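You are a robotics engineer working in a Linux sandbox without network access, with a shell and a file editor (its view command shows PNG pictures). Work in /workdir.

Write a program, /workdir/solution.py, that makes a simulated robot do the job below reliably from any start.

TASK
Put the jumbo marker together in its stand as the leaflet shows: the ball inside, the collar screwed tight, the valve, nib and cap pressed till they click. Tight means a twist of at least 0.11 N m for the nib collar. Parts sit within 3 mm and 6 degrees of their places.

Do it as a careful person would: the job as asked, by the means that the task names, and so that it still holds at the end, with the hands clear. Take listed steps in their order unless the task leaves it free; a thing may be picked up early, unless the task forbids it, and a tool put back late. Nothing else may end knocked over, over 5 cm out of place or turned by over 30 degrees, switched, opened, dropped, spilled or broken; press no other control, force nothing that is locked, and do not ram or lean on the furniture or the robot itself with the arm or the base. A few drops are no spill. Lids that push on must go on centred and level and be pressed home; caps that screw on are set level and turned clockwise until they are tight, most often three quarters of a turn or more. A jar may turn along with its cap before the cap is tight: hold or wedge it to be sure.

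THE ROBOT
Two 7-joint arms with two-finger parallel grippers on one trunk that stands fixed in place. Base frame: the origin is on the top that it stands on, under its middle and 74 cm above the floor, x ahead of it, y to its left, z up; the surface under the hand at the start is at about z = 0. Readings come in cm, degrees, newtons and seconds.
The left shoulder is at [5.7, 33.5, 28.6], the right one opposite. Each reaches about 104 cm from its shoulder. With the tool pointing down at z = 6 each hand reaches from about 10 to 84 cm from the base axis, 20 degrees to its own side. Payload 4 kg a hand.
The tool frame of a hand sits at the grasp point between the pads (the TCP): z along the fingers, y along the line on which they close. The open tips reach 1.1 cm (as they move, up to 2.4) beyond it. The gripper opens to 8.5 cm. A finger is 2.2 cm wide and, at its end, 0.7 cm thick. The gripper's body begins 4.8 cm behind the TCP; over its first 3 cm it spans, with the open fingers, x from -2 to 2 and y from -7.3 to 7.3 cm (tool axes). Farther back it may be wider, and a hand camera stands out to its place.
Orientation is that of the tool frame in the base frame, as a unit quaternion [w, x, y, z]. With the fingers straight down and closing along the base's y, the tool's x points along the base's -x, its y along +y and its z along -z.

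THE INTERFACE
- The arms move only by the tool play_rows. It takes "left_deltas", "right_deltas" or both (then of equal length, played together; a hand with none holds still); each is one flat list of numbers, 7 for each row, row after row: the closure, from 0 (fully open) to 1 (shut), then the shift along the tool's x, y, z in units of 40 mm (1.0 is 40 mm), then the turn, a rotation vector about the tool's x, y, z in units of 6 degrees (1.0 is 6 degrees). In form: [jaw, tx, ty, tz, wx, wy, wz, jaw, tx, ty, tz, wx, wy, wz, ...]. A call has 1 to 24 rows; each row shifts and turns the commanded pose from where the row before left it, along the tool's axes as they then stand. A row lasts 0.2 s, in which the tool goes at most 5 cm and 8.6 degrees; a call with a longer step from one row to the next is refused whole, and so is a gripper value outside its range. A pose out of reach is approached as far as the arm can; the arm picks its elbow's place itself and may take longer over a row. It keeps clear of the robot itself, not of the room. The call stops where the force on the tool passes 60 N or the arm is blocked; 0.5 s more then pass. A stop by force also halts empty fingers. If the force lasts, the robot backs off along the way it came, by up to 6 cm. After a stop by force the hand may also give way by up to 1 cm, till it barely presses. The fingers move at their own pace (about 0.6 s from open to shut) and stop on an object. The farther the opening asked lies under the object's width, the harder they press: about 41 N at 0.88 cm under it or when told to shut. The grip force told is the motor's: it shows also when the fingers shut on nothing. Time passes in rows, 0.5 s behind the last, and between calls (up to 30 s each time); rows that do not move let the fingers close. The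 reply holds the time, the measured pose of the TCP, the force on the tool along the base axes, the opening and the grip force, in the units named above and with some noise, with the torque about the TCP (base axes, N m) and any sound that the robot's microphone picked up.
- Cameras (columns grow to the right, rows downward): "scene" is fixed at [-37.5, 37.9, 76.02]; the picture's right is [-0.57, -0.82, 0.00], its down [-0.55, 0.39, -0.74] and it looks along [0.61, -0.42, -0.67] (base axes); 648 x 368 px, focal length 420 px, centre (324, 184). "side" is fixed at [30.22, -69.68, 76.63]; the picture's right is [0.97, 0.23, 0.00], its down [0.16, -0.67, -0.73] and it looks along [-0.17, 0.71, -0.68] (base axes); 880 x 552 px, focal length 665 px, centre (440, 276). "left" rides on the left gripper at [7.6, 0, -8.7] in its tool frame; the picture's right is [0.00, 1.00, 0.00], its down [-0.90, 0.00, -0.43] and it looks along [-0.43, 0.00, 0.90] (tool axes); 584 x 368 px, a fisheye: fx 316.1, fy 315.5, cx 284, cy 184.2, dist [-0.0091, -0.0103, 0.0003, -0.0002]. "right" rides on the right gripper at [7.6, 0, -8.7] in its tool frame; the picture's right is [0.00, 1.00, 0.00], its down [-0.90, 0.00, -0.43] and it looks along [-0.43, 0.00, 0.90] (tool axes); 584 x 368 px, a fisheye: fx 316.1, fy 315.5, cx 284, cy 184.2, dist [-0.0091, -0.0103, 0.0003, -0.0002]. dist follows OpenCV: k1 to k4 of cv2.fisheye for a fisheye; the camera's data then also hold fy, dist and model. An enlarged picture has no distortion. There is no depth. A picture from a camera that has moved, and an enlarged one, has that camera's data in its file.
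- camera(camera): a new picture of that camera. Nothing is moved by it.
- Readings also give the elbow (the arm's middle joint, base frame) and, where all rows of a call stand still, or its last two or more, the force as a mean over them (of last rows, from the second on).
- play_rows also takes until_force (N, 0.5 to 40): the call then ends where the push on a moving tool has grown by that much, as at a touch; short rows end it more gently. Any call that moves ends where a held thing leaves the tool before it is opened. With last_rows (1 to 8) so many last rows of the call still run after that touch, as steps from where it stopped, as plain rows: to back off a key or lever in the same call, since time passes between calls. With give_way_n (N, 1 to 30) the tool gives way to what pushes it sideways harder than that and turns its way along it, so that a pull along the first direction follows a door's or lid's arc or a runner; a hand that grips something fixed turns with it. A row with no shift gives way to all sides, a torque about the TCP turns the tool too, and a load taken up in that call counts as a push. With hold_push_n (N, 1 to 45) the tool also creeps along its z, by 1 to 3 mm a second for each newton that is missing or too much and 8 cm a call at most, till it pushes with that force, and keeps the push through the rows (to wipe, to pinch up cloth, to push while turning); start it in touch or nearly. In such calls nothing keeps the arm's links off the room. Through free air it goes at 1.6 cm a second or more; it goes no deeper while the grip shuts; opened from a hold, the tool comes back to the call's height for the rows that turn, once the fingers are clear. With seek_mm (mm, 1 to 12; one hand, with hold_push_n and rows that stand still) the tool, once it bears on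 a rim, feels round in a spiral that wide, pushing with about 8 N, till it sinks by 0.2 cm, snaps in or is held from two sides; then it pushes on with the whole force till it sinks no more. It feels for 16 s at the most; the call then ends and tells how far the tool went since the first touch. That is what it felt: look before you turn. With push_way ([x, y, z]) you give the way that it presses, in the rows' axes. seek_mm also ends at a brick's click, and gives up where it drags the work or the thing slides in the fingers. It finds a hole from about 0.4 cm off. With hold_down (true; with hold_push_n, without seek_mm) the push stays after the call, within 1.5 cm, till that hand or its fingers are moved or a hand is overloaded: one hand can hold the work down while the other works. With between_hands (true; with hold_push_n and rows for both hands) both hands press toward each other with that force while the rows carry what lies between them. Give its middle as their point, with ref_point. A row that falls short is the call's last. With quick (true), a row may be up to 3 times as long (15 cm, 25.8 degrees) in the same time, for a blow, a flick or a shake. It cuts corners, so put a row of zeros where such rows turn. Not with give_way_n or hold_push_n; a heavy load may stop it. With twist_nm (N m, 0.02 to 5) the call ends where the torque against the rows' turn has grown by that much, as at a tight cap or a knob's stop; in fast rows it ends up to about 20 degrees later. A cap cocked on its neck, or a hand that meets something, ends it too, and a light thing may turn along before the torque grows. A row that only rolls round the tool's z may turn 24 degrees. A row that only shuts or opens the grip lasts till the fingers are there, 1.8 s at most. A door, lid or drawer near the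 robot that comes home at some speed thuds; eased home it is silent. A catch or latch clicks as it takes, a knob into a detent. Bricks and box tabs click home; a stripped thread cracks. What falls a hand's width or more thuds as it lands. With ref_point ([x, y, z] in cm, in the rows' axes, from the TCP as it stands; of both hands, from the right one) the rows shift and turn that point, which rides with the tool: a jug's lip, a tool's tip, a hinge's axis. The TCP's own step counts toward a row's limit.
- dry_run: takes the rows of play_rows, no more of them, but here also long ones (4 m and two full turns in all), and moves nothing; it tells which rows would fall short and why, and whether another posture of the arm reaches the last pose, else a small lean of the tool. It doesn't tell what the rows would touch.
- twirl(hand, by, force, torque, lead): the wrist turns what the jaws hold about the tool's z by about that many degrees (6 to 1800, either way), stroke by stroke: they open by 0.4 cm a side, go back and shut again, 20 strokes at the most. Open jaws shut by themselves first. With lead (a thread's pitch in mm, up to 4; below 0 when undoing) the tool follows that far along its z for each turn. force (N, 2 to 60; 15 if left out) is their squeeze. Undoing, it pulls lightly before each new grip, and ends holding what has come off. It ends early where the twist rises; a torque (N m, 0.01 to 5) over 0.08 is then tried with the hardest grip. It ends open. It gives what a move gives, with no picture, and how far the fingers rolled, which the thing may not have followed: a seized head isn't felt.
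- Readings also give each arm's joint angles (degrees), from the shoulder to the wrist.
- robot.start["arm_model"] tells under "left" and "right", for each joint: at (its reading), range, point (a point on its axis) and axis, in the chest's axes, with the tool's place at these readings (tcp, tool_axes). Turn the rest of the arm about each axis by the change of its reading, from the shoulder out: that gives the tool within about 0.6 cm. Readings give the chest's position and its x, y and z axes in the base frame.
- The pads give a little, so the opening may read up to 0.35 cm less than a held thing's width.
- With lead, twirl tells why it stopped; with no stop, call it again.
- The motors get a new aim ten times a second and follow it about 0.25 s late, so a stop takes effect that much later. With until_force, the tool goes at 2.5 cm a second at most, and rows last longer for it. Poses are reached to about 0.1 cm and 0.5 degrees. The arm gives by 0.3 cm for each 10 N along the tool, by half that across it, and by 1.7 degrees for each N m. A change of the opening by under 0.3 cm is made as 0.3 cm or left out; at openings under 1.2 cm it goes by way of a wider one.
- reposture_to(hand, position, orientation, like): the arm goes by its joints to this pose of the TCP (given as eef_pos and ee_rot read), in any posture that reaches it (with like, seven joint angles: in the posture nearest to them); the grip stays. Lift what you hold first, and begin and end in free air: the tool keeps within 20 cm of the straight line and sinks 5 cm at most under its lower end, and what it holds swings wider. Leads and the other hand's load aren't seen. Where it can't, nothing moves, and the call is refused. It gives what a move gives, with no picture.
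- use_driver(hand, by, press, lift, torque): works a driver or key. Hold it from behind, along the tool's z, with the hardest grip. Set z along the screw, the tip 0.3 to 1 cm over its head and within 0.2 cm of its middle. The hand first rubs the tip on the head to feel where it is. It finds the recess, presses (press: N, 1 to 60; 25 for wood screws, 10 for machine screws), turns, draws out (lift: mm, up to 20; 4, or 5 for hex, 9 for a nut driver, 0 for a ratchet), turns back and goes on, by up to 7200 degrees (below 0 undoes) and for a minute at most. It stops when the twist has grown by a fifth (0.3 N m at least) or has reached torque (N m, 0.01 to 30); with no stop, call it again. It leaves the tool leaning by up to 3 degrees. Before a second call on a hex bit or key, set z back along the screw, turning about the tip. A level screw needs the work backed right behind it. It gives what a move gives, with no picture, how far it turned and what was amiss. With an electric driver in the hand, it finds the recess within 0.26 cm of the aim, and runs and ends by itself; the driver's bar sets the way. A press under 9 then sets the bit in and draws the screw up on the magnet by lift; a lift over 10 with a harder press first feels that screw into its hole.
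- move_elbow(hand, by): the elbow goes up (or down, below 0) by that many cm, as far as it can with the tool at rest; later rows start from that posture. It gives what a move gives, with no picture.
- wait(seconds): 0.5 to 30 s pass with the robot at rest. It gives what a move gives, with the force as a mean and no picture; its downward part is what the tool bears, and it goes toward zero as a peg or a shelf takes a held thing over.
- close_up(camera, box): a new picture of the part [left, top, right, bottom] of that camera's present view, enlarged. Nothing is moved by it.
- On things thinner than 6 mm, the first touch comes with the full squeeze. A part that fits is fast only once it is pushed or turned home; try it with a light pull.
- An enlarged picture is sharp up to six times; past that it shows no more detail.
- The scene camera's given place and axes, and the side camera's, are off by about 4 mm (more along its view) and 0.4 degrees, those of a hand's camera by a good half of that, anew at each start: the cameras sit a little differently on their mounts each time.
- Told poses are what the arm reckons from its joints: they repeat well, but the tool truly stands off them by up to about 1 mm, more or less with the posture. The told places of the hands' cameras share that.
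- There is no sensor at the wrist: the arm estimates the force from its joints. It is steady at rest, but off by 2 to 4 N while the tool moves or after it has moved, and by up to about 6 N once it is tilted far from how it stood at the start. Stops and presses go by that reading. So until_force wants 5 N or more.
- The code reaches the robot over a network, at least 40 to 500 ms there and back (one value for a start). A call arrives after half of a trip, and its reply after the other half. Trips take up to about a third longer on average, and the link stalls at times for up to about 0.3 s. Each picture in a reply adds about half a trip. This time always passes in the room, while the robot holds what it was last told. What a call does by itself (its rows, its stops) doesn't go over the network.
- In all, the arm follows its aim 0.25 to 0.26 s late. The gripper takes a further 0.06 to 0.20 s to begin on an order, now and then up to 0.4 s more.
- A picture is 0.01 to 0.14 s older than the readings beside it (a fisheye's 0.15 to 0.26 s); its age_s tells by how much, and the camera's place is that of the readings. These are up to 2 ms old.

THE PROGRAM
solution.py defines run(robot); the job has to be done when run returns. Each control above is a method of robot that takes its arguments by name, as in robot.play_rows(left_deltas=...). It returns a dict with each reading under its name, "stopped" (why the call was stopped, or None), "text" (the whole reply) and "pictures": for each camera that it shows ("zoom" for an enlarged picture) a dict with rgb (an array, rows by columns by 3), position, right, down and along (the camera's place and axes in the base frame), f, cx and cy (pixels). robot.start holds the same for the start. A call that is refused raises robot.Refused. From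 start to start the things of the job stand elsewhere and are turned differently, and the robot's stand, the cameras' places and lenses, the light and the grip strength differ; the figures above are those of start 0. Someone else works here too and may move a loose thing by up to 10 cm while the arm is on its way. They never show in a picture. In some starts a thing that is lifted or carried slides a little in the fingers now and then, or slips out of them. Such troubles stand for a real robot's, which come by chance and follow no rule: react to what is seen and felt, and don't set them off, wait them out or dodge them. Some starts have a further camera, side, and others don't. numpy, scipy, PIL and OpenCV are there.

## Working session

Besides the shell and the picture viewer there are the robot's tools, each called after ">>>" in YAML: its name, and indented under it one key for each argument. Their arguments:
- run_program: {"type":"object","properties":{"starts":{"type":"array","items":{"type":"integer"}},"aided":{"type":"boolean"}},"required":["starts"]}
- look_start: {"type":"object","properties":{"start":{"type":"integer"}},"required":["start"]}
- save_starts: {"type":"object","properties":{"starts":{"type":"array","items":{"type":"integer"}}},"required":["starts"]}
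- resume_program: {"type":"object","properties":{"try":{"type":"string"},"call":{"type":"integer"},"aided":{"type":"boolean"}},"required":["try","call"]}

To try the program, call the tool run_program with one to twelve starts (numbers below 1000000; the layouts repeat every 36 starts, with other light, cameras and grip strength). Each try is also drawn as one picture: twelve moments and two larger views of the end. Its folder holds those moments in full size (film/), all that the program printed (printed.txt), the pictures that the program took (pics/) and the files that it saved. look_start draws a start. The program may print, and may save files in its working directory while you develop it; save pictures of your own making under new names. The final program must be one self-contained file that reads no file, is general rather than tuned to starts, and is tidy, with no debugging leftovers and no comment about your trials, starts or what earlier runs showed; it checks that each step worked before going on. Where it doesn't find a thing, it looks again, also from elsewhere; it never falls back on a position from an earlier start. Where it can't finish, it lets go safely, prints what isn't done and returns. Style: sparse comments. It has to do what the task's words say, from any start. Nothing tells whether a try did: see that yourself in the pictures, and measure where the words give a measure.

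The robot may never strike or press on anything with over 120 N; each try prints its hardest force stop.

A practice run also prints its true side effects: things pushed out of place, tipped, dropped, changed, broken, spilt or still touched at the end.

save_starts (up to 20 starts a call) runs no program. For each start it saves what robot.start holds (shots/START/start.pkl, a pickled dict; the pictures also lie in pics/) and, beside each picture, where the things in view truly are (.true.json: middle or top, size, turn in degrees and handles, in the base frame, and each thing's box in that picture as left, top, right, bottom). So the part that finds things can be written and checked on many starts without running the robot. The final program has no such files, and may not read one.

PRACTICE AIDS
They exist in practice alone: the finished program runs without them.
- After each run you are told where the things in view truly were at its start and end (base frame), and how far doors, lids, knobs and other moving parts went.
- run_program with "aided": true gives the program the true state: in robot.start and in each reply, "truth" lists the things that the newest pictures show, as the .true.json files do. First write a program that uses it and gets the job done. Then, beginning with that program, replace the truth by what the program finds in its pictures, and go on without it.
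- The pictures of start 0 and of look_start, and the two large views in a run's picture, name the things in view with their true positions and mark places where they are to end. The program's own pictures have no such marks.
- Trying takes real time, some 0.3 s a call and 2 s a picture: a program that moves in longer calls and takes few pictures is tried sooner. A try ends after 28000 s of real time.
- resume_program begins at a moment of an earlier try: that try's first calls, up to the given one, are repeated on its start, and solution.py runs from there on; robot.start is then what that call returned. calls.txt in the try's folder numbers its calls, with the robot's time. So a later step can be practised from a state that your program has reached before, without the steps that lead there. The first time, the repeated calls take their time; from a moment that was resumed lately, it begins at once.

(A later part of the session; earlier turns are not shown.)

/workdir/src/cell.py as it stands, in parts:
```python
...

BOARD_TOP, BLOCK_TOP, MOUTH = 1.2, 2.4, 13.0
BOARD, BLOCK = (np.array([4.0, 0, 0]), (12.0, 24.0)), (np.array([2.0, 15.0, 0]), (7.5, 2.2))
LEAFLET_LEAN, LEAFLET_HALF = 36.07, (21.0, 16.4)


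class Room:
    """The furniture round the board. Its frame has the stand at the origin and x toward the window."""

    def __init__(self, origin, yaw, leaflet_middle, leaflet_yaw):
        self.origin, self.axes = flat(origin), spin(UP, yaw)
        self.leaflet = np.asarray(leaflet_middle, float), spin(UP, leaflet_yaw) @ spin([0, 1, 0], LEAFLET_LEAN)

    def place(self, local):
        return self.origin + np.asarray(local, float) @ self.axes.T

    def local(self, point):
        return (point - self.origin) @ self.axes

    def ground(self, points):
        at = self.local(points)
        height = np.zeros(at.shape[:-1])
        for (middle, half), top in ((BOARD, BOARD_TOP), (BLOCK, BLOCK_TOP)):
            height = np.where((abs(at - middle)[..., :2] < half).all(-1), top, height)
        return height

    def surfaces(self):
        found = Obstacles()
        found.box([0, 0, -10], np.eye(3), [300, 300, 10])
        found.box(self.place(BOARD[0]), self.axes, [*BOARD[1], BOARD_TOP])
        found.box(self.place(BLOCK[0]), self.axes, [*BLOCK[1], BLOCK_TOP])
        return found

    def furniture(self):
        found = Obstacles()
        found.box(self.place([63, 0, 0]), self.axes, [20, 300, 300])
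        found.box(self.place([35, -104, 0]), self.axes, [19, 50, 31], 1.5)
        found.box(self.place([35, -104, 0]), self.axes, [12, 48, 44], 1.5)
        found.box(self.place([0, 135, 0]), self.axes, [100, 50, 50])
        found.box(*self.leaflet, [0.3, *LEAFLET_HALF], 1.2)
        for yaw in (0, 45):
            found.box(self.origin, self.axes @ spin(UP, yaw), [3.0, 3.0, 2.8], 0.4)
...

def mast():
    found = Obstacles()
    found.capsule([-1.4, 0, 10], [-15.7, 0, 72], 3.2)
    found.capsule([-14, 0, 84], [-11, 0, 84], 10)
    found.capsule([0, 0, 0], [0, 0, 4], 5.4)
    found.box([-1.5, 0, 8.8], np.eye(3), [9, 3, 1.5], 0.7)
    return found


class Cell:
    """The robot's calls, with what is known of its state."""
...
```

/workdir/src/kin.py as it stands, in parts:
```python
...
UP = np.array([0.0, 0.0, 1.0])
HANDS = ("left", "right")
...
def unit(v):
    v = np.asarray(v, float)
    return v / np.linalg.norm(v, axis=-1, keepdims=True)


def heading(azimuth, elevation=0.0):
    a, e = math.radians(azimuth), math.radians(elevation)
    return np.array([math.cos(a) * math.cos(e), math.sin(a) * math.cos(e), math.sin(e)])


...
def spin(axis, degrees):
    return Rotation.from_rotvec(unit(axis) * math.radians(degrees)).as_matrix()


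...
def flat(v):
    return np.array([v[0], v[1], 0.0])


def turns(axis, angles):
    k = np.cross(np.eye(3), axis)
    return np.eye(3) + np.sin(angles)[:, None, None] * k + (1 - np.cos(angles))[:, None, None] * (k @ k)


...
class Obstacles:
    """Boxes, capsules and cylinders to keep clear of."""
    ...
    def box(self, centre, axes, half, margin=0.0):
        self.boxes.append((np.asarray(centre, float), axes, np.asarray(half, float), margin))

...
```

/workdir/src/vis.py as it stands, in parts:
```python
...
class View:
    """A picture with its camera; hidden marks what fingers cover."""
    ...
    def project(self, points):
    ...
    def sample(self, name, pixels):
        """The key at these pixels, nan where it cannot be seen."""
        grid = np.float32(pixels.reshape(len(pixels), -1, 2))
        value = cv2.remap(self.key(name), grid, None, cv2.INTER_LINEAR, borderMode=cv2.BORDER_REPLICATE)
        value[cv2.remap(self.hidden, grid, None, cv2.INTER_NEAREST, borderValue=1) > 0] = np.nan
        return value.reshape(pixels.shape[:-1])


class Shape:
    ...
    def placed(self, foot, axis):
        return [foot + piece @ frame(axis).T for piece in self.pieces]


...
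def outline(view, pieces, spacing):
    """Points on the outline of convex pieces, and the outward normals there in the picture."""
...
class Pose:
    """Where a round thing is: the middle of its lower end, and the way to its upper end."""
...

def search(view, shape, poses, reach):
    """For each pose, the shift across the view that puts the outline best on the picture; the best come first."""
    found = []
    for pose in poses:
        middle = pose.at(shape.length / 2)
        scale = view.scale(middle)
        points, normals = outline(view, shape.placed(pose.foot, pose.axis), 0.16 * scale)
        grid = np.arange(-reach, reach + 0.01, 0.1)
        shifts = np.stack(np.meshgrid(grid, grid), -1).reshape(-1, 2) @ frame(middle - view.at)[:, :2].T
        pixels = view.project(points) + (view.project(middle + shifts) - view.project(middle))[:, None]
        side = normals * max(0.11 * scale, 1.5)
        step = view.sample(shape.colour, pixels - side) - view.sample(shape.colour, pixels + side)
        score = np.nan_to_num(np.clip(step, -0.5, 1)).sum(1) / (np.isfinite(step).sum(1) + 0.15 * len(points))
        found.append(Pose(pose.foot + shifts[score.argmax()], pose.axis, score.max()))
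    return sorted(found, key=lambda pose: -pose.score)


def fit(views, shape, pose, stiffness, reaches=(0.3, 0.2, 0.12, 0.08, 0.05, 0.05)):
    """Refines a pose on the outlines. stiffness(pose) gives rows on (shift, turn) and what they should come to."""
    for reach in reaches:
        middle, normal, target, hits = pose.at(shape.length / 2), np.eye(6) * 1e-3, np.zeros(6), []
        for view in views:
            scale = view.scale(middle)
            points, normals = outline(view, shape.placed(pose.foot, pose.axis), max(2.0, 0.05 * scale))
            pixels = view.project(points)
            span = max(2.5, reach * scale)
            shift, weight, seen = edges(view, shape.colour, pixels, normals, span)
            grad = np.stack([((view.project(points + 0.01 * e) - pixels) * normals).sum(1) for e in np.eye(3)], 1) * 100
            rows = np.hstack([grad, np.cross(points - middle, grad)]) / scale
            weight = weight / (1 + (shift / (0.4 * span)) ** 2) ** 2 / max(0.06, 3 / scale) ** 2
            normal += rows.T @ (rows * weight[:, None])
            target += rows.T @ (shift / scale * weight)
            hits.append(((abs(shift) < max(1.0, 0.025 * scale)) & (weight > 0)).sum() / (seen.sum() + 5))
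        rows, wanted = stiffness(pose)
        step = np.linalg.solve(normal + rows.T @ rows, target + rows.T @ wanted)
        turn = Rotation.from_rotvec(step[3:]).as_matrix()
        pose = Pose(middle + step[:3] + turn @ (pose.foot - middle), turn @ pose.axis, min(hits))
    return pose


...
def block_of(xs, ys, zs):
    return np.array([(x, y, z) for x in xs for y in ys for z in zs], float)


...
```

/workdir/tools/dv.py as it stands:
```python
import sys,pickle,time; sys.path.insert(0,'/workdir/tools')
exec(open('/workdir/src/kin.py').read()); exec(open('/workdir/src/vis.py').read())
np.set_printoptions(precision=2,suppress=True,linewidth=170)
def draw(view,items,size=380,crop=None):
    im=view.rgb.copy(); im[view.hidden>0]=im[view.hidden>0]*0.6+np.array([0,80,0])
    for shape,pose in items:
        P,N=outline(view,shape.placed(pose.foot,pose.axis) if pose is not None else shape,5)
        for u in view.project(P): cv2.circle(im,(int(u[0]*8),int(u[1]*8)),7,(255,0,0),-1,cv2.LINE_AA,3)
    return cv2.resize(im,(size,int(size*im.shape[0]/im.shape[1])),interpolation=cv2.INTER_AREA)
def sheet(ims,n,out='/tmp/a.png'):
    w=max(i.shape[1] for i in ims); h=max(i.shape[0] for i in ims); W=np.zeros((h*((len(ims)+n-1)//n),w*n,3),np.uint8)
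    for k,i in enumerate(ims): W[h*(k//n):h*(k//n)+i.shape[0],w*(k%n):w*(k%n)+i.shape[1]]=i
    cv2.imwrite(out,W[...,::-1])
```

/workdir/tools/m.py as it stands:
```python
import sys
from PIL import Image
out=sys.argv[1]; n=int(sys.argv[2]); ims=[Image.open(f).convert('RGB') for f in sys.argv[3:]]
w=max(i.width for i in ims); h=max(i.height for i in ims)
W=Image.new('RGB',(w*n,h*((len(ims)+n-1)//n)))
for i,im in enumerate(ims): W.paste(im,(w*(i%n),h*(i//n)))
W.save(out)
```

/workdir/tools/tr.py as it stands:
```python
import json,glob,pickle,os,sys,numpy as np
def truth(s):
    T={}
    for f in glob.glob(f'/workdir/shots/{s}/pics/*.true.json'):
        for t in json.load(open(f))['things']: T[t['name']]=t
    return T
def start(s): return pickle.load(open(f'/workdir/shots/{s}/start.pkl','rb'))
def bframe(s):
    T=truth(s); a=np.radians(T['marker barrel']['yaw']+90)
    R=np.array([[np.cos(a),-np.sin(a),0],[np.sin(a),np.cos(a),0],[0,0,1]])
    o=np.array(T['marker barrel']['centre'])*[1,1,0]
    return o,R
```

>>> resume_program:
  try: "020_start2"
  call: 225
  aided: true

```text
start 2: the program ran to its end; ended at 624 s after 61 calls; force stops 0; side effects: none; picture: runs/021_start2/film.png
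truly, at the start (base frame, cm): mixing ball middle [28.0, 13.7, 2.9], turned -98.0 degrees; pump valve middle [19.3, -7.7, 2.1], turned -150.0 degrees; nib collar middle [13.6, -17.3, 2.5], turned -109.0 degrees; felt nib middle [24.8, -3.6, 1.8], turned -178.0 degrees; jumbo cap middle [20.8, -12.7, 2.6], turned 63.0 degrees; jumbo marker leaflet middle [50.2, -2.4, 13.3], turned -107.0 degrees; gift box middle [42.1, -67.6, 36.6], turned -98.0 degrees; marker barrel middle [18.8, -0.2, 7.4], turned -98.0 degrees; parts block middle [22.9, 14.4, 1.8], turned -98.0 degrees; marker stand middle [18.8, -0.2, 3.2], turned -98.0 degrees; marker parts board middle [22.8, -0.7, 0.6], turned -98.0 degrees; window handle middle [69.9, 1.3, 68.7], turned to 0.0 degrees (shut 0.0, open 90.0)
truly, at the end (base frame, cm): mixing ball middle [28.0, 13.7, 2.9], turned -96.0 degrees; nib collar middle [18.7, -0.1, 13.8], turned -111.0 degrees; felt nib middle [18.7, -0.1, 16.1], turned -48.0 degrees; jumbo cap middle [18.7, -0.1, 16.0], turned 129.0 degrees; parts block middle [22.9, 14.4, 1.8], turned -98.0 degrees; marker barrel middle [18.7, -0.1, 7.4], turned -100.0 degrees; marker parts board middle [22.8, -0.7, 0.6], turned -98.0 degrees; marker stand middle [18.8, -0.1, 3.2], turned -98.0 degrees; jumbo marker leaflet middle [50.2, -2.4, 13.3], turned -107.0 degrees; gift box middle [42.1, -67.6, 36.6], turned -98.0 degrees
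truly, parts that move: window handle turns from 0 (shut) to 90 (open) degrees: 0 at the start, 0 to 0 on the way, 0 at the end

    tip 18.53 ('cap', [18.8, 0.0, 16.1], 'tilt', 0, 'yaw', 129.0)
#36 play_r r t 581.5 [18.8, -0.07, 20.9] F [1.6, 0.1, 7.8] M [0.13, 0.2, 0.01] gap 0.0 19.0  
    tip 18.5 ('cap', [18.7, 0.0, 16.1], 'tilt', 0, 'yaw', 129.0)
#37 play_r r t 582.9 [18.79, -0.05, 20.89] F [1.6, 0.2, 10.3] M [0.09, 0.21, 0.02] gap 0.0 19.3  
    tip 18.49 ('cap', [18.7, 0.0, 16.1], 'tilt', 0, 'yaw', 129.0)
#38 play_r r t 584.4 [18.73, 0.0, 20.87] F [1.9, -0.6, 14.5] M [0.21, 0.2, 0.01] gap 0.0 18.2  
    tip 18.47 ('cap', [18.7, 0.0, 16.1], 'tilt', 0, 'yaw', 129.0)
#40 play_r r t 586.3 [18.76, -0.06, 20.77] F [2.2, 0.6, 16.9] M [-0.04, 0.33, 0.02] gap 0.0 18.9  ['heard: snap']
    tip 18.37 ('cap', [18.7, 0.0, 16.0], 'tilt', 0, 'yaw', 129.0)
#41 play_r r t 587.8 [18.81, -0.14, 25.0] F [0.4, 0.3, -1.7] M [0.19, -0.09, -0.19] gap 0.0 23.1  
('cap', [18.7, -0.1, 16.0], 'tilt', 0, 'yaw', 129.0) ('nib', [18.7, -0.1, 16.1], 'tilt', 0, 'yaw', -48.0) ('collar', [18.7, -0.1, 13.8], 'tilt', 0, 'yaw', -111.0)
travel right [ 28. -38.  36.] [-0. -0. -1.] [-0.71  0.71  0.  ] [-13. -12.   0. 107.   0.  85. 148.] cost 0.62 1
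#45 play_r l t 595.1 [27.52, 10.31, 19.69] F [1.0, -0.8, 0.8] M [0.37, -0.12, -0.27] gap 8.52 0.0  
travel left [31.37 19.53 17.52] [-0.05 -0.08 -1.  ] [-0.5  -0.86  0.1 ] [ 22.   9.  -0. 125.  -7.  47. 103.] cost 1.81 2
#51 play_r l t 610.1 [31.36, 19.52, 17.52] F [2.1, 0.2, -2.4] M [-0.04, 0.28, -0.09] gap 2.61 0.0  
travel left [28.   13.7   8.95] [-0. -0. -1.] [-0.87 -0.5   0.  ] [ 41.  21.  -0. 132.   0.  27. 109.] cost 1.23 1
#53 play_r l t 613.8 [28.03, 13.73, 4.92] F [-0.5, -1.3, -1.2] M [0.26, -0.12, 0.04] gap 2.61 0.1  
#54 play_r l t 615.1 [28.03, 13.72, 4.94] F [-0.6, -1.3, -1.2] M [0.25, -0.13, 0.04] gap 1.2 21.2  
#55 play_r l t 616.7 [27.95, 13.7, 12.02] F [-0.8, -0.6, -3.4] M [0.1, -0.13, -0.02] gap 1.2 21.4  
('ball', [28.0, 13.7, 10.0], 'tilt', 2, 'yaw', -95.0)
#57 play_r l t 618.3 [27.95, 13.74, 11.98] F [-0.9, -0.5, -3.5] M [0.09, -0.16, -0.03] gap 1.2 20.5  
#58 play_r l t 619.4 [27.99, 13.7, 9.89] F [-0.8, -0.6, 0.7] M [0.07, -0.1, 0.1] gap 1.2 20.7  
('ball', [28.0, 13.7, 8.0], 'tilt', 1, 'yaw', -95.0)
#59 play_r l t 621.2 [27.98, 13.72, 5.06] F [-1.4, -0.2, -0.4] M [0.0, -0.17, 0.03] gap 1.2 20.9  
#60 play_r l t 622.6 [27.98, 13.71, 5.06] F [-1.2, -0.2, -0.4] M [0.02, -0.13, 0.03] gap 2.64 0.0  
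#61 play_r l t 623.9 [27.97, 13.69, 9.0] F [-0.5, -1.2, -1.9] M [0.16, -0.19, -0.09] gap 2.64 0.1  
('ball', [28.0, 13.7, 2.9], 'tilt', 3, 'yaw', -96.0)
```

```bash
cd /workdir; tail -n +4 runs/021_start2/printed.txt | cut -c1-150 | head -56;  python tools/m.py /tmp/a.png 4 runs/021_start2/v0*.png; python -c "
from PIL import Image; i=Image.open('/tmp/a.png'); i.resize((1400,int(1400*i.height/i.width))).save('/tmp/a.png')"; tail -1 runs/021_start2/calls.txt
```

```text
#2 play_r r t 533.2 [19.55, -1.15, 21.51] F [0.1, 2.5, -3.2] M [0.25, 0.36, 0.21] gap 2.79 29.2  
    foot [18.75 -0.14 17.56] ('cap', [18.7, -0.1, 20.0], 'tilt', 0, 'yaw', 129.0)
#4 play_r r t 535.2 [19.56, -1.13, 20.8] F [-0.8, 2.8, -4.7] M [0.36, 0.5, 0.23] gap 2.79 29.2  
    foot [18.76 -0.12 16.85] ('cap', [18.7, -0.1, 19.3], 'tilt', 0, 'yaw', 129.0)
#5 play_r r t 536.6 [19.59, -1.14, 20.15] F [-1.3, 1.5, -4.3] M [0.42, 0.4, 0.06] gap 2.79 28.9  
    foot [18.79 -0.13 16.2 ] ('cap', [18.8, -0.1, 18.6], 'tilt', 0, 'yaw', 129.0)
#6 play_r r t 538.0 [19.58, -1.12, 19.92] F [-0.7, 1.3, -4.2] M [0.45, 0.45, 0.13] gap 2.79 28.6  
    foot [18.78 -0.11 15.97] ('cap', [18.7, -0.1, 18.4], 'tilt', 0, 'yaw', 129.0)
#7 play_r r t 539.6 [19.58, -1.13, 19.71] F [-0.7, 1.0, -4.8] M [0.59, 0.51, 0.1] gap 2.79 28.9  
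    foot [18.78 -0.12 15.76] ('cap', [18.7, -0.1, 18.2], 'tilt', 0, 'yaw', 129.0)
#9 play_r r t 541.6 [19.57, -1.13, 19.51] F [-0.8, 1.0, -4.7] M [0.5, 0.5, 0.11] gap 2.79 29.0  
    foot [18.77 -0.12 15.56] ('cap', [18.7, -0.1, 18.0], 'tilt', 0, 'yaw', 129.0)
#10 play_r r t 543.0 [19.56, -1.13, 19.31] F [-1.4, 1.7, -4.8] M [0.5, 0.49, 0.04] gap 2.79 29.2  
    foot [18.76 -0.12 15.36] ('cap', [18.7, -0.1, 17.8], 'tilt', 0, 'yaw', 129.0)
#11 play_r r t 544.5 [19.57, -1.13, 19.1] F [-1.1, 2.0, -4.3] M [0.4, 0.46, 0.08] gap 2.79 29.5  
    foot [18.77 -0.12 15.15] ('cap', [18.7, -0.1, 17.6], 'tilt', 0, 'yaw', 129.0)
#12 play_r r t 546.0 [19.59, -1.15, 18.9] F [-1.4, 3.5, -3.8] M [0.26, 0.41, 0.17] gap 2.79 29.4  
    foot [18.79 -0.14 14.95] ('cap', [18.8, -0.1, 17.4], 'tilt', 0, 'yaw', 129.0)
#14 play_r r t 547.9 [19.57, -1.14, 18.7] F [-1.3, 2.0, -4.1] M [0.39, 0.44, 0.04] gap 2.79 28.9  
    foot [18.77 -0.13 14.75] ('cap', [18.8, -0.1, 17.2], 'tilt', 0, 'yaw', 129.0)
#15 play_r r t 549.4 [19.57, -1.13, 18.5] F [0.0, 3.1, -3.4] M [0.27, 0.42, 0.22] gap 2.79 28.5  
    foot [18.77 -0.12 14.55] ('cap', [18.8, -0.1, 17.0], 'tilt', 0, 'yaw', 129.0)
#16 play_r r t 550.8 [19.57, -1.12, 18.3] F [-0.1, 2.2, -3.3] M [0.3, 0.43, 0.11] gap 2.79 29.2  
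    foot [18.77 -0.11 14.35] ('cap', [18.8, -0.1, 16.8], 'tilt', 0, 'yaw', 129.0)
#17 play_r r t 552.3 [19.6, -1.12, 18.12] F [-1.0, 2.8, -2.6] M [0.22, 0.3, 0.07] gap 2.79 29.4  
    foot [18.8  -0.11 14.17] ('cap', [18.8, -0.1, 16.6], 'tilt', 0, 'yaw', 129.0)
#19 play_r r t 554.3 [19.57, -1.1, 17.92] F [-0.6, 1.9, -4.1] M [0.43, 0.43, 0.03] gap 2.79 28.1  
    foot [18.77 -0.09 13.97] ('cap', [18.8, -0.1, 16.4], 'tilt', 0, 'yaw', 129.0)
#20 play_r r t 555.7 [19.59, -1.12, 17.73] F [-0.3, 3.3, -4.6] M [0.42, 0.48, 0.27] gap 2.79 28.3  
    foot [18.79 -0.11 13.78] ('cap', [18.8, -0.1, 16.2], 'tilt', 0, 'yaw', 129.0)
#21 play_r r t 557.1 [19.55, -1.12, 17.65] F [0.1, 2.9, -1.0] M [0.37, 0.5, 0.26] gap 2.79 28.2  
    foot [18.74 -0.1  13.71] ('cap', [18.7, -0.1, 16.1], 'tilt', 0, 'yaw', 129.0)
#22 play_r r t 558.6 [19.51, -1.11, 17.63] F [0.4, 2.2, 4.3] M [0.35, 0.47, 0.24] gap 2.79 28.8  
    foot [18.7  -0.09 13.69] ('cap', [18.7, -0.1, 16.1], 'tilt', 0, 'yaw', 129.0)
#24 play_r r t 560.5 [19.5, -1.09, 17.6] F [0.1, 2.0, 9.4] M [0.54, 0.52, 0.19] gap 2.79 28.6  
    foot [18.68 -0.05 13.67] ('cap', [18.7, -0.1, 16.1], 'tilt', 1, 'yaw', 129.0)
#25 play_r r t 562.6 [19.5, -1.1, 17.64] F [-0.5, 1.8, -4.1] M [0.42, 0.41, 0.03] gap 3.96 0.0  
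('cap', [18.7, -0.1, 16.1], 'tilt', 0, 'yaw', 129.0) ('barrel', [18.7, -0.1, 7.4], 'tilt', 0, 'yaw', -100.0)
#27 play_r r t 564.6 [21.99, -4.05, 18.48] F [-1.2, 3.4, -3.6] M [0.21, 0.36, 0.0] gap 3.96 0.1  
#28 play_r r t 566.0 [21.99, -4.03, 18.46] F [-2.1, 3.3, -3.4] M [0.19, 0.28, -0.13] gap 0.0 23.4  
travel right [18.75 -0.1  24.96] [-0. -0. -1.] [-0.87 -0.5   0.  ] [ 31.  15. -46. 106.  12.  64. 129.] cost 1.09 2
#31 play_r r t 575.2 [18.71, -0.11, 21.36] F [1.6, 2.2, -0.6] M [-0.22, 0.22, -0.05] gap 0.0 23.5  
#32 play_r r t 576.6 [18.81, -0.08, 21.18] F [1.5, 1.4, -0.1] M [-0.12, 0.17, -0.02] gap 0.0 23.4  
    tip 18.78 ('cap', [18.7, -0.1, 16.1], 'tilt', 0, 'yaw', 129.0)
#34 play_r r t 578.6 [18.69, -0.13, 20.97] F [1.0, 0.2, -1.6] M [0.14, 0.11, 0.01] gap 0.0 23.3  
    tip 18.57 ('cap', [18.7, -0.1, 16.1], 'tilt', 0, 'yaw', 129.0)
#35 play_r r t 580.1 [18.82, -0.03, 20.93] F [0.6, 0.0, 1.7] M [0.06, 0.06, -0.02] gap 0.0 19.5  
    tip 18.53 ('cap', [18.8, 0.0, 16.1], 'tilt', 0, 'yaw', 129.0)
#36 play_r r t 581.5 [18.8, -0.07, 20.9] F [1.6, 0.1, 7.8] M [0.13, 0.2, 0.01] gap 0.0 19.0  
    tip 18.5 ('cap', [18.7, 0.0, 16.1], 'tilt', 0, 'yaw', 129.0)
#37 play_r r t 582.9 [18.79, -0.05, 20.89] F [1.6, 0.2, 10.3] M [0.09, 0.21, 0.02] gap 0.0 19.3  
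    tip 18.49 ('cap', [18.7, 0.0, 16.1], 'tilt', 0, 'yaw', 129.0)
#38 play_r r t 584.4 [18.73, 0.0, 20.87] F [1.9, -0.6, 14.5] M [0.21, 0.2, 0.01] gap 0.0 18.2  
    tip 18.47 ('cap', [18.7, 0.0, 16.1], 'tilt', 0, 'yaw', 129.0)
#40 play_r r t 586.3 [18.76, -0.06, 20.77] F [2.2, 0.6, 16.9] M [-0.04, 0.33, 0.02] gap 0.0 18.9  ['heard: snap']
    tip 18.37 ('cap', [18.7, 0.0, 16.0], 'tilt', 0, 'yaw', 129.0)
286 623.9 s play_rows
```

View /tmp/a.png

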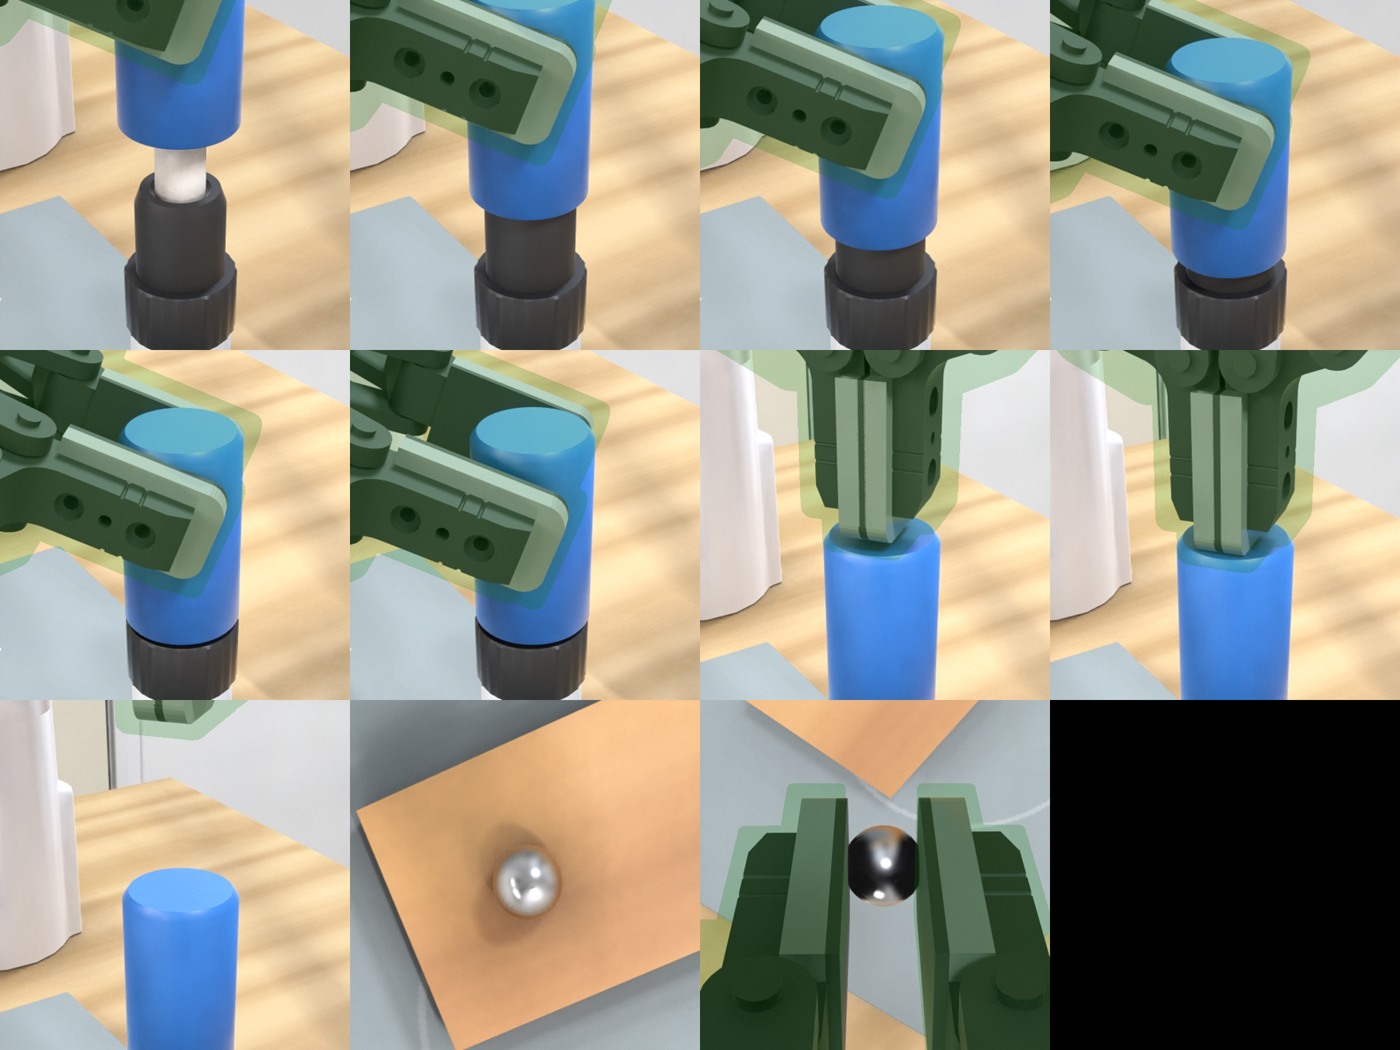

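```bash
cd /workdir
python - <<'EOF'
s=open('/workdir/src/vis.py').read()
a=s.index('def search('); b=s.index('def fit(')
s=s[:a]+'''def lattice(first, second, reach, step=0.1):
    grid = np.arange(-reach, reach + step / 2, step)
    return (grid[:, None, None] * first + grid[:, None] * second).reshape(-1, 3)


def search(views, shape, poses, shifts):
    """Each pose with the shift that puts its outline best on the pictures; the best come first."""
    found = []
    for pose in poses:
        middle, score = pose.at(shape.length / 2), 0
        for view in views:
            scale = view.scale(middle)
            points, normals = outline(view, shape.placed(pose.foot, pose.axis), 0.2 * scale)
            pixels = view.project(points) + (view.project(middle + shifts) - view.project(middle))[:, None]
            side = normals * max(0.13 * scale, 1.5)
            step = view.sample(shape.colour, pixels - side) - view.sample(shape.colour, pixels + side)
            score += np.nan_to_num(np.clip(step, -0.5, 1)).sum(1) / (np.isfinite(step).sum(1) + 0.15 * len(points))
        found.append(Pose(pose.foot + shifts[score.argmax()], pose.axis, score.max() / len(views)))
    return sorted(found, key=lambda pose: -pose.score)


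'''+s[b:]
s+='''

def rim_marks(corners, sign):
    """Points along a chain of corners, each with the level way from it to the side where wood is."""
    marks = []
    for a, b in zip(np.array(corners[:-1], float), np.array(corners[1:], float)):
        count = int(np.linalg.norm(b - a) / 1.5) + 1
        marks += [(a + (b - a) * (k + 0.5) / count, sign * unit(np.cross(b - a, UP))) for k in range(count)]
    return np.array(marks)


def placement(views, marks, guess, spans, step):
    """The x, y and yaw near a guess at which marks lie best on the edges of wood, and how well."""
    best, spans = np.array(guess, float), np.array(spans, float)
    while True:
        steps = np.array([step, step, step * 2.5])
        tried = best + block_of(*(np.arange(-n, n + 1) for n in np.ceil(spans / steps))) * steps
        rotations, score, seen = turns(UP, np.radians(tried[:, 2])), 0, 0.15 * len(marks)
        points = marks[:, 0] @ rotations.transpose(0, 2, 1) + (tried * [1, 1, 0])[:, None]
        side = marks[:, 1] @ rotations.transpose(0, 2, 1) * max(0.75 * step, 0.3)
        for view in views:
            rise = view.sample("wood", view.project(points + side)) - view.sample("wood", view.project(points - side))
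            score, seen = score + np.nan_to_num(np.clip(rise, -0.3, 0.8)).sum(1) / 0.8, seen + np.isfinite(rise).sum(1)
        score = score / np.maximum(seen, 0.6 * len(marks))
        best, spans, step = tried[score.argmax()], steps * 1.5, step * 0.4
        if step < 0.06:
            return best, score.max()
'''
open('/workdir/src/vis.py','w').write(s)

s=open('/workdir/src/cell.py').read()
a=s.index('BOARD_TOP, BLOCK_TOP'); b=s.index('def mast():')
s=s[:a]+'''BOARD_TOP, BLOCK_TOP, MOUTH = 1.2, 2.4, 13.0
SLABS = ((np.array([4.0, 0, 0]), (12.0, 24.0), BOARD_TOP), (np.array([2.0, 15.0, 0]), (7.5, 2.2), BLOCK_TOP))
SLAB_MARKS = np.vstack([rim_marks([middle + (i * half[0], j * half[1], top)
                                   for i, j in ((-1, -1), (1, -1), (1, 1), (-1, 1), (-1, -1))], sign)
                        for (middle, half, top), sign in zip(SLABS, (1, -1))])
LEAFLET_LEAN, LEAFLET_HALF = 36.07, (21.0, 16.4)
LEAFLET_MARKS = rim_marks([(7.1, 21, 9.7), (0, 21, 0), (0, -21, 0), (7.1, -21, 9.7)], 1)


class Room:
    """The furniture round the board. Its frame has the stand's usual place at the origin and x toward the window."""

    def __init__(self, views, earlier=None):
        start = ((earlier.board, (2, 2, 4), 0.7) if earlier else ((25, 0, 5), (22, 32, 80), 2.2))
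        self.board, self.score = placement(views, SLAB_MARKS, *start)
        self.origin, self.axes = flat(self.board), spin(UP, self.board[2])
        self.leaflet, self.leaflet_score = placement(
            views, LEAFLET_MARKS, [*self.place([23, 0, 0])[:2], self.board[2]], (15, 15, 14), 1.2)

    def place(self, local):
        return self.origin + np.asarray(local, float) @ self.axes.T

    def local(self, point):
        return (point - self.origin) @ self.axes

    def ground(self, points):
        at = self.local(points)
        height = np.zeros(at.shape[:-1])
        for middle, half, top in SLABS:
            height = np.where((abs(at - middle)[..., :2] < half).all(-1), top, height)
        return height

    def surfaces(self):
        found = Obstacles()
        found.box([0, 0, -10], np.eye(3), [300, 300, 10])
        for middle, half, top in SLABS:
            found.box(self.place(middle), self.axes, [*half, top])
        return found

    def furniture(self):
        found = Obstacles()
        found.box(self.place([63, 0, 0]), self.axes, [20, 300, 300])
        found.box(self.place([35, -104, 0]), self.axes, [19, 50, 31], 1.5)
        found.box(self.place([35, -104, 0]), self.axes, [12, 48, 44], 1.5)
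        found.box(self.place([0, 135, 0]), self.axes, [100, 50, 50])
        seen = self.leaflet_score > 0.4
        foot, yaw = (flat(self.leaflet), self.leaflet[2]) if seen else (self.place([18, 0, 0]), self.board[2])
        axes = spin(UP, yaw) @ spin([0, 1, 0], LEAFLET_LEAN)
        found.box(foot + axes @ [3, 0, LEAFLET_HALF[1]], axes, [3, LEAFLET_HALF[0] + 12 * (not seen), LEAFLET_HALF[1]], 1.0)
        return found


'''+s[b:]
open('/workdir/src/cell.py','w').write(s)
EOF
cat > /tmp/t.py <<'EOF'
exec(open('/workdir/tools/dv.py').read()); exec(open('/workdir/src/cell.py').read())
from tr import *
for s in list(range(38))+[72,73]:
    d=start(s); T=truth(s)
    class R: start=d
    t=time.time(); c=Cell(R)
    views=[c.view(h,d['pictures'][h]) for h in HANDS]+[View(d['pictures']['scene'])]
    r=Room(views); b=T['marker barrel']; L=T['jumbo marker leaflet']; lf=np.array(L['centre'])-heading(L['yaw']+90)*9.66
    print(s,r.board-[*b['centre'][:2],b['yaw']+90],round(r.score,2),r.leaflet-[*lf[:2],L['yaw']+90],round(r.leaflet_score,2),round(time.time()-t,1),'side' in d['pictures'],flush=True)
EOF
python /tmp/t.py
```

```text
0 [-0.07  0.77  0.7 ] 0.62 [0.08 0.01 0.18] 0.51 2.5 True
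1 [ 0.07 -0.18  0.2 ] 0.74 [ 0.08  0.53 -0.19] 0.54 2.4 True
2 [ 0.27 -0.29 -0.02] 0.56 [0.32 0.52 0.26] 0.37 2.4 True
3 [-0.08  0.71 -0.35] 0.4 [0.06 0.57 0.32] 0.44 2.1 True
4 [-0.08 -0.16  0.55] 0.48 [-0.13  0.72  0.54] 0.54 2.5 True
5 [-0.24 -0.19  0.23] 0.6 [-0.01  0.07 -0.49] 0.52 2.2 True
6 [-0.03  0.03 -0.43] 0.59 [ 0.44  0.89 -0.43] 0.5 2.3 True
7 [-0.54 -0.02  0.91] 0.49 [ 0.03 -0.16 -0.95] 0.29 2.2 True
8 [ 0.06 -0.09  0.03] 0.56 [0.13 0.91 0.22] 0.48 2.4 True
9 [-0.14 -0.26  0.27] 0.52 [0.17 0.42 0.27] 0.41 2.7 True
10 [0.13 0.03 0.04] 0.41 [ 0.21  0.05 -0.15] 0.48 2.7 True
11 [0.03 0.13 0.5 ] 0.58 [ 0.19  0.39 -0.22] 0.49 2.5 True
12 [-0.29 -0.16  1.12] 0.55 [ 0.19 -0.43  0.44] 0.41 2.4 True
13 [0.09 0.18 0.23] 0.68 [0.17 0.85 0.22] 0.55 2.3 True
14 [-0.27 -0.29 -0.35] 0.49 [-0.13  0.86 -0.27] 0.38 2.5 True
15 [-0.09  0.04  0.5 ] 0.63 [ 0.39  0.06 -0.51] 0.48 2.5 True
16 [-0.18 -0.28  0.03] 0.6 [-0.18  0.3   0.23] 0.56 3.0 True
17 [-0.11 -0.17  0.23] 0.72 [-0.14  0.01  0.03] 0.62 2.5 True
18 [-0.06 -0.22  0.27] 0.57 [-0.18  0.43 -0.22] 0.57 2.1 True
19 [-0.11 -0.22 -0.15] 0.41 [-0.   -0.04 -0.35] 0.51 2.2 True
20 [-0.14  0.04  0.12] 0.52 [-0.02  0.38 -0.08] 0.53 2.3 True
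21 [-0.07 -0.59 -0.27] 0.56 [0.01 0.44 0.45] 0.53 2.3 True
22 [ 0.26 -0.09 -0.03] 0.63 [ 0.17  0.17 -0.22] 0.58 2.5 True
23 [ 0.11  0.31 -0.27] 0.55 [ 0.14  0.56 -0.47] 0.55 2.7 True
24 [-1.04  0.33 -0.36] 0.5 [ 0.25  0.52 -0.08] 0.41 2.1 True
25 [-0.35  0.13  0.32] 0.65 [-0.07  1.24 -0.29] 0.56 2.3 True
26 [-0.06  0.13  0.65] 0.57 [-0.25  0.66  0.26] 0.39 2.1 True
27 [ 0.43 -1.12  0.62] 0.59 [ 0.85 -2.14  0.42] 0.48 2.1 True
28 [ 0.17 -0.28 -0.27] 0.49 [ 0.09 -0.09  0.25] 0.58 2.0 True
29 [0.2  0.02 0.52] 0.71 [ 0.26  0.75 -0.2 ] 0.55 2.0 True
30 [ 0.15  0.15 -0.58] 0.64 [0.47 0.65 0.03] 0.43 2.3 True
31 [ 0.22  0.51 -0.03] 0.5 [-0.2   2.1  -0.31] 0.35 2.2 True
32 [-0.18 -0.72 -0.18] 0.59 [-0.09 -0.29  0.05] 0.58 2.3 True
33 [ 0.03  0.02 -0.08] 0.58 [-0.    0.26 -0.56] 0.56 2.2 True
34 [-0.14 -0.14  0.32] 0.64 [-0.2  -0.06 -0.07] 0.52 2.5 True
35 [-0.01 -0.23  0.23] 0.5 [-0.05 -0.05 -0.45] 0.35 2.4 True
36 [0.11 0.1  0.35] 0.59 [ 0.16 -0.    0.55] 0.48 2.4 True
37 [-0.93  0.31 -0.33] 0.4 [ 0.02  0.9  -0.53] 0.38 2.6 True
72 [-0.14 -0.36  0.7 ] 0.53 [-0.19  0.16  0.42] 0.51 2.6 True
73 [ 0.11 -0.27  0.42] 0.7 [ 0.12 -0.35 -0.26] 0.62 2.4 True
```

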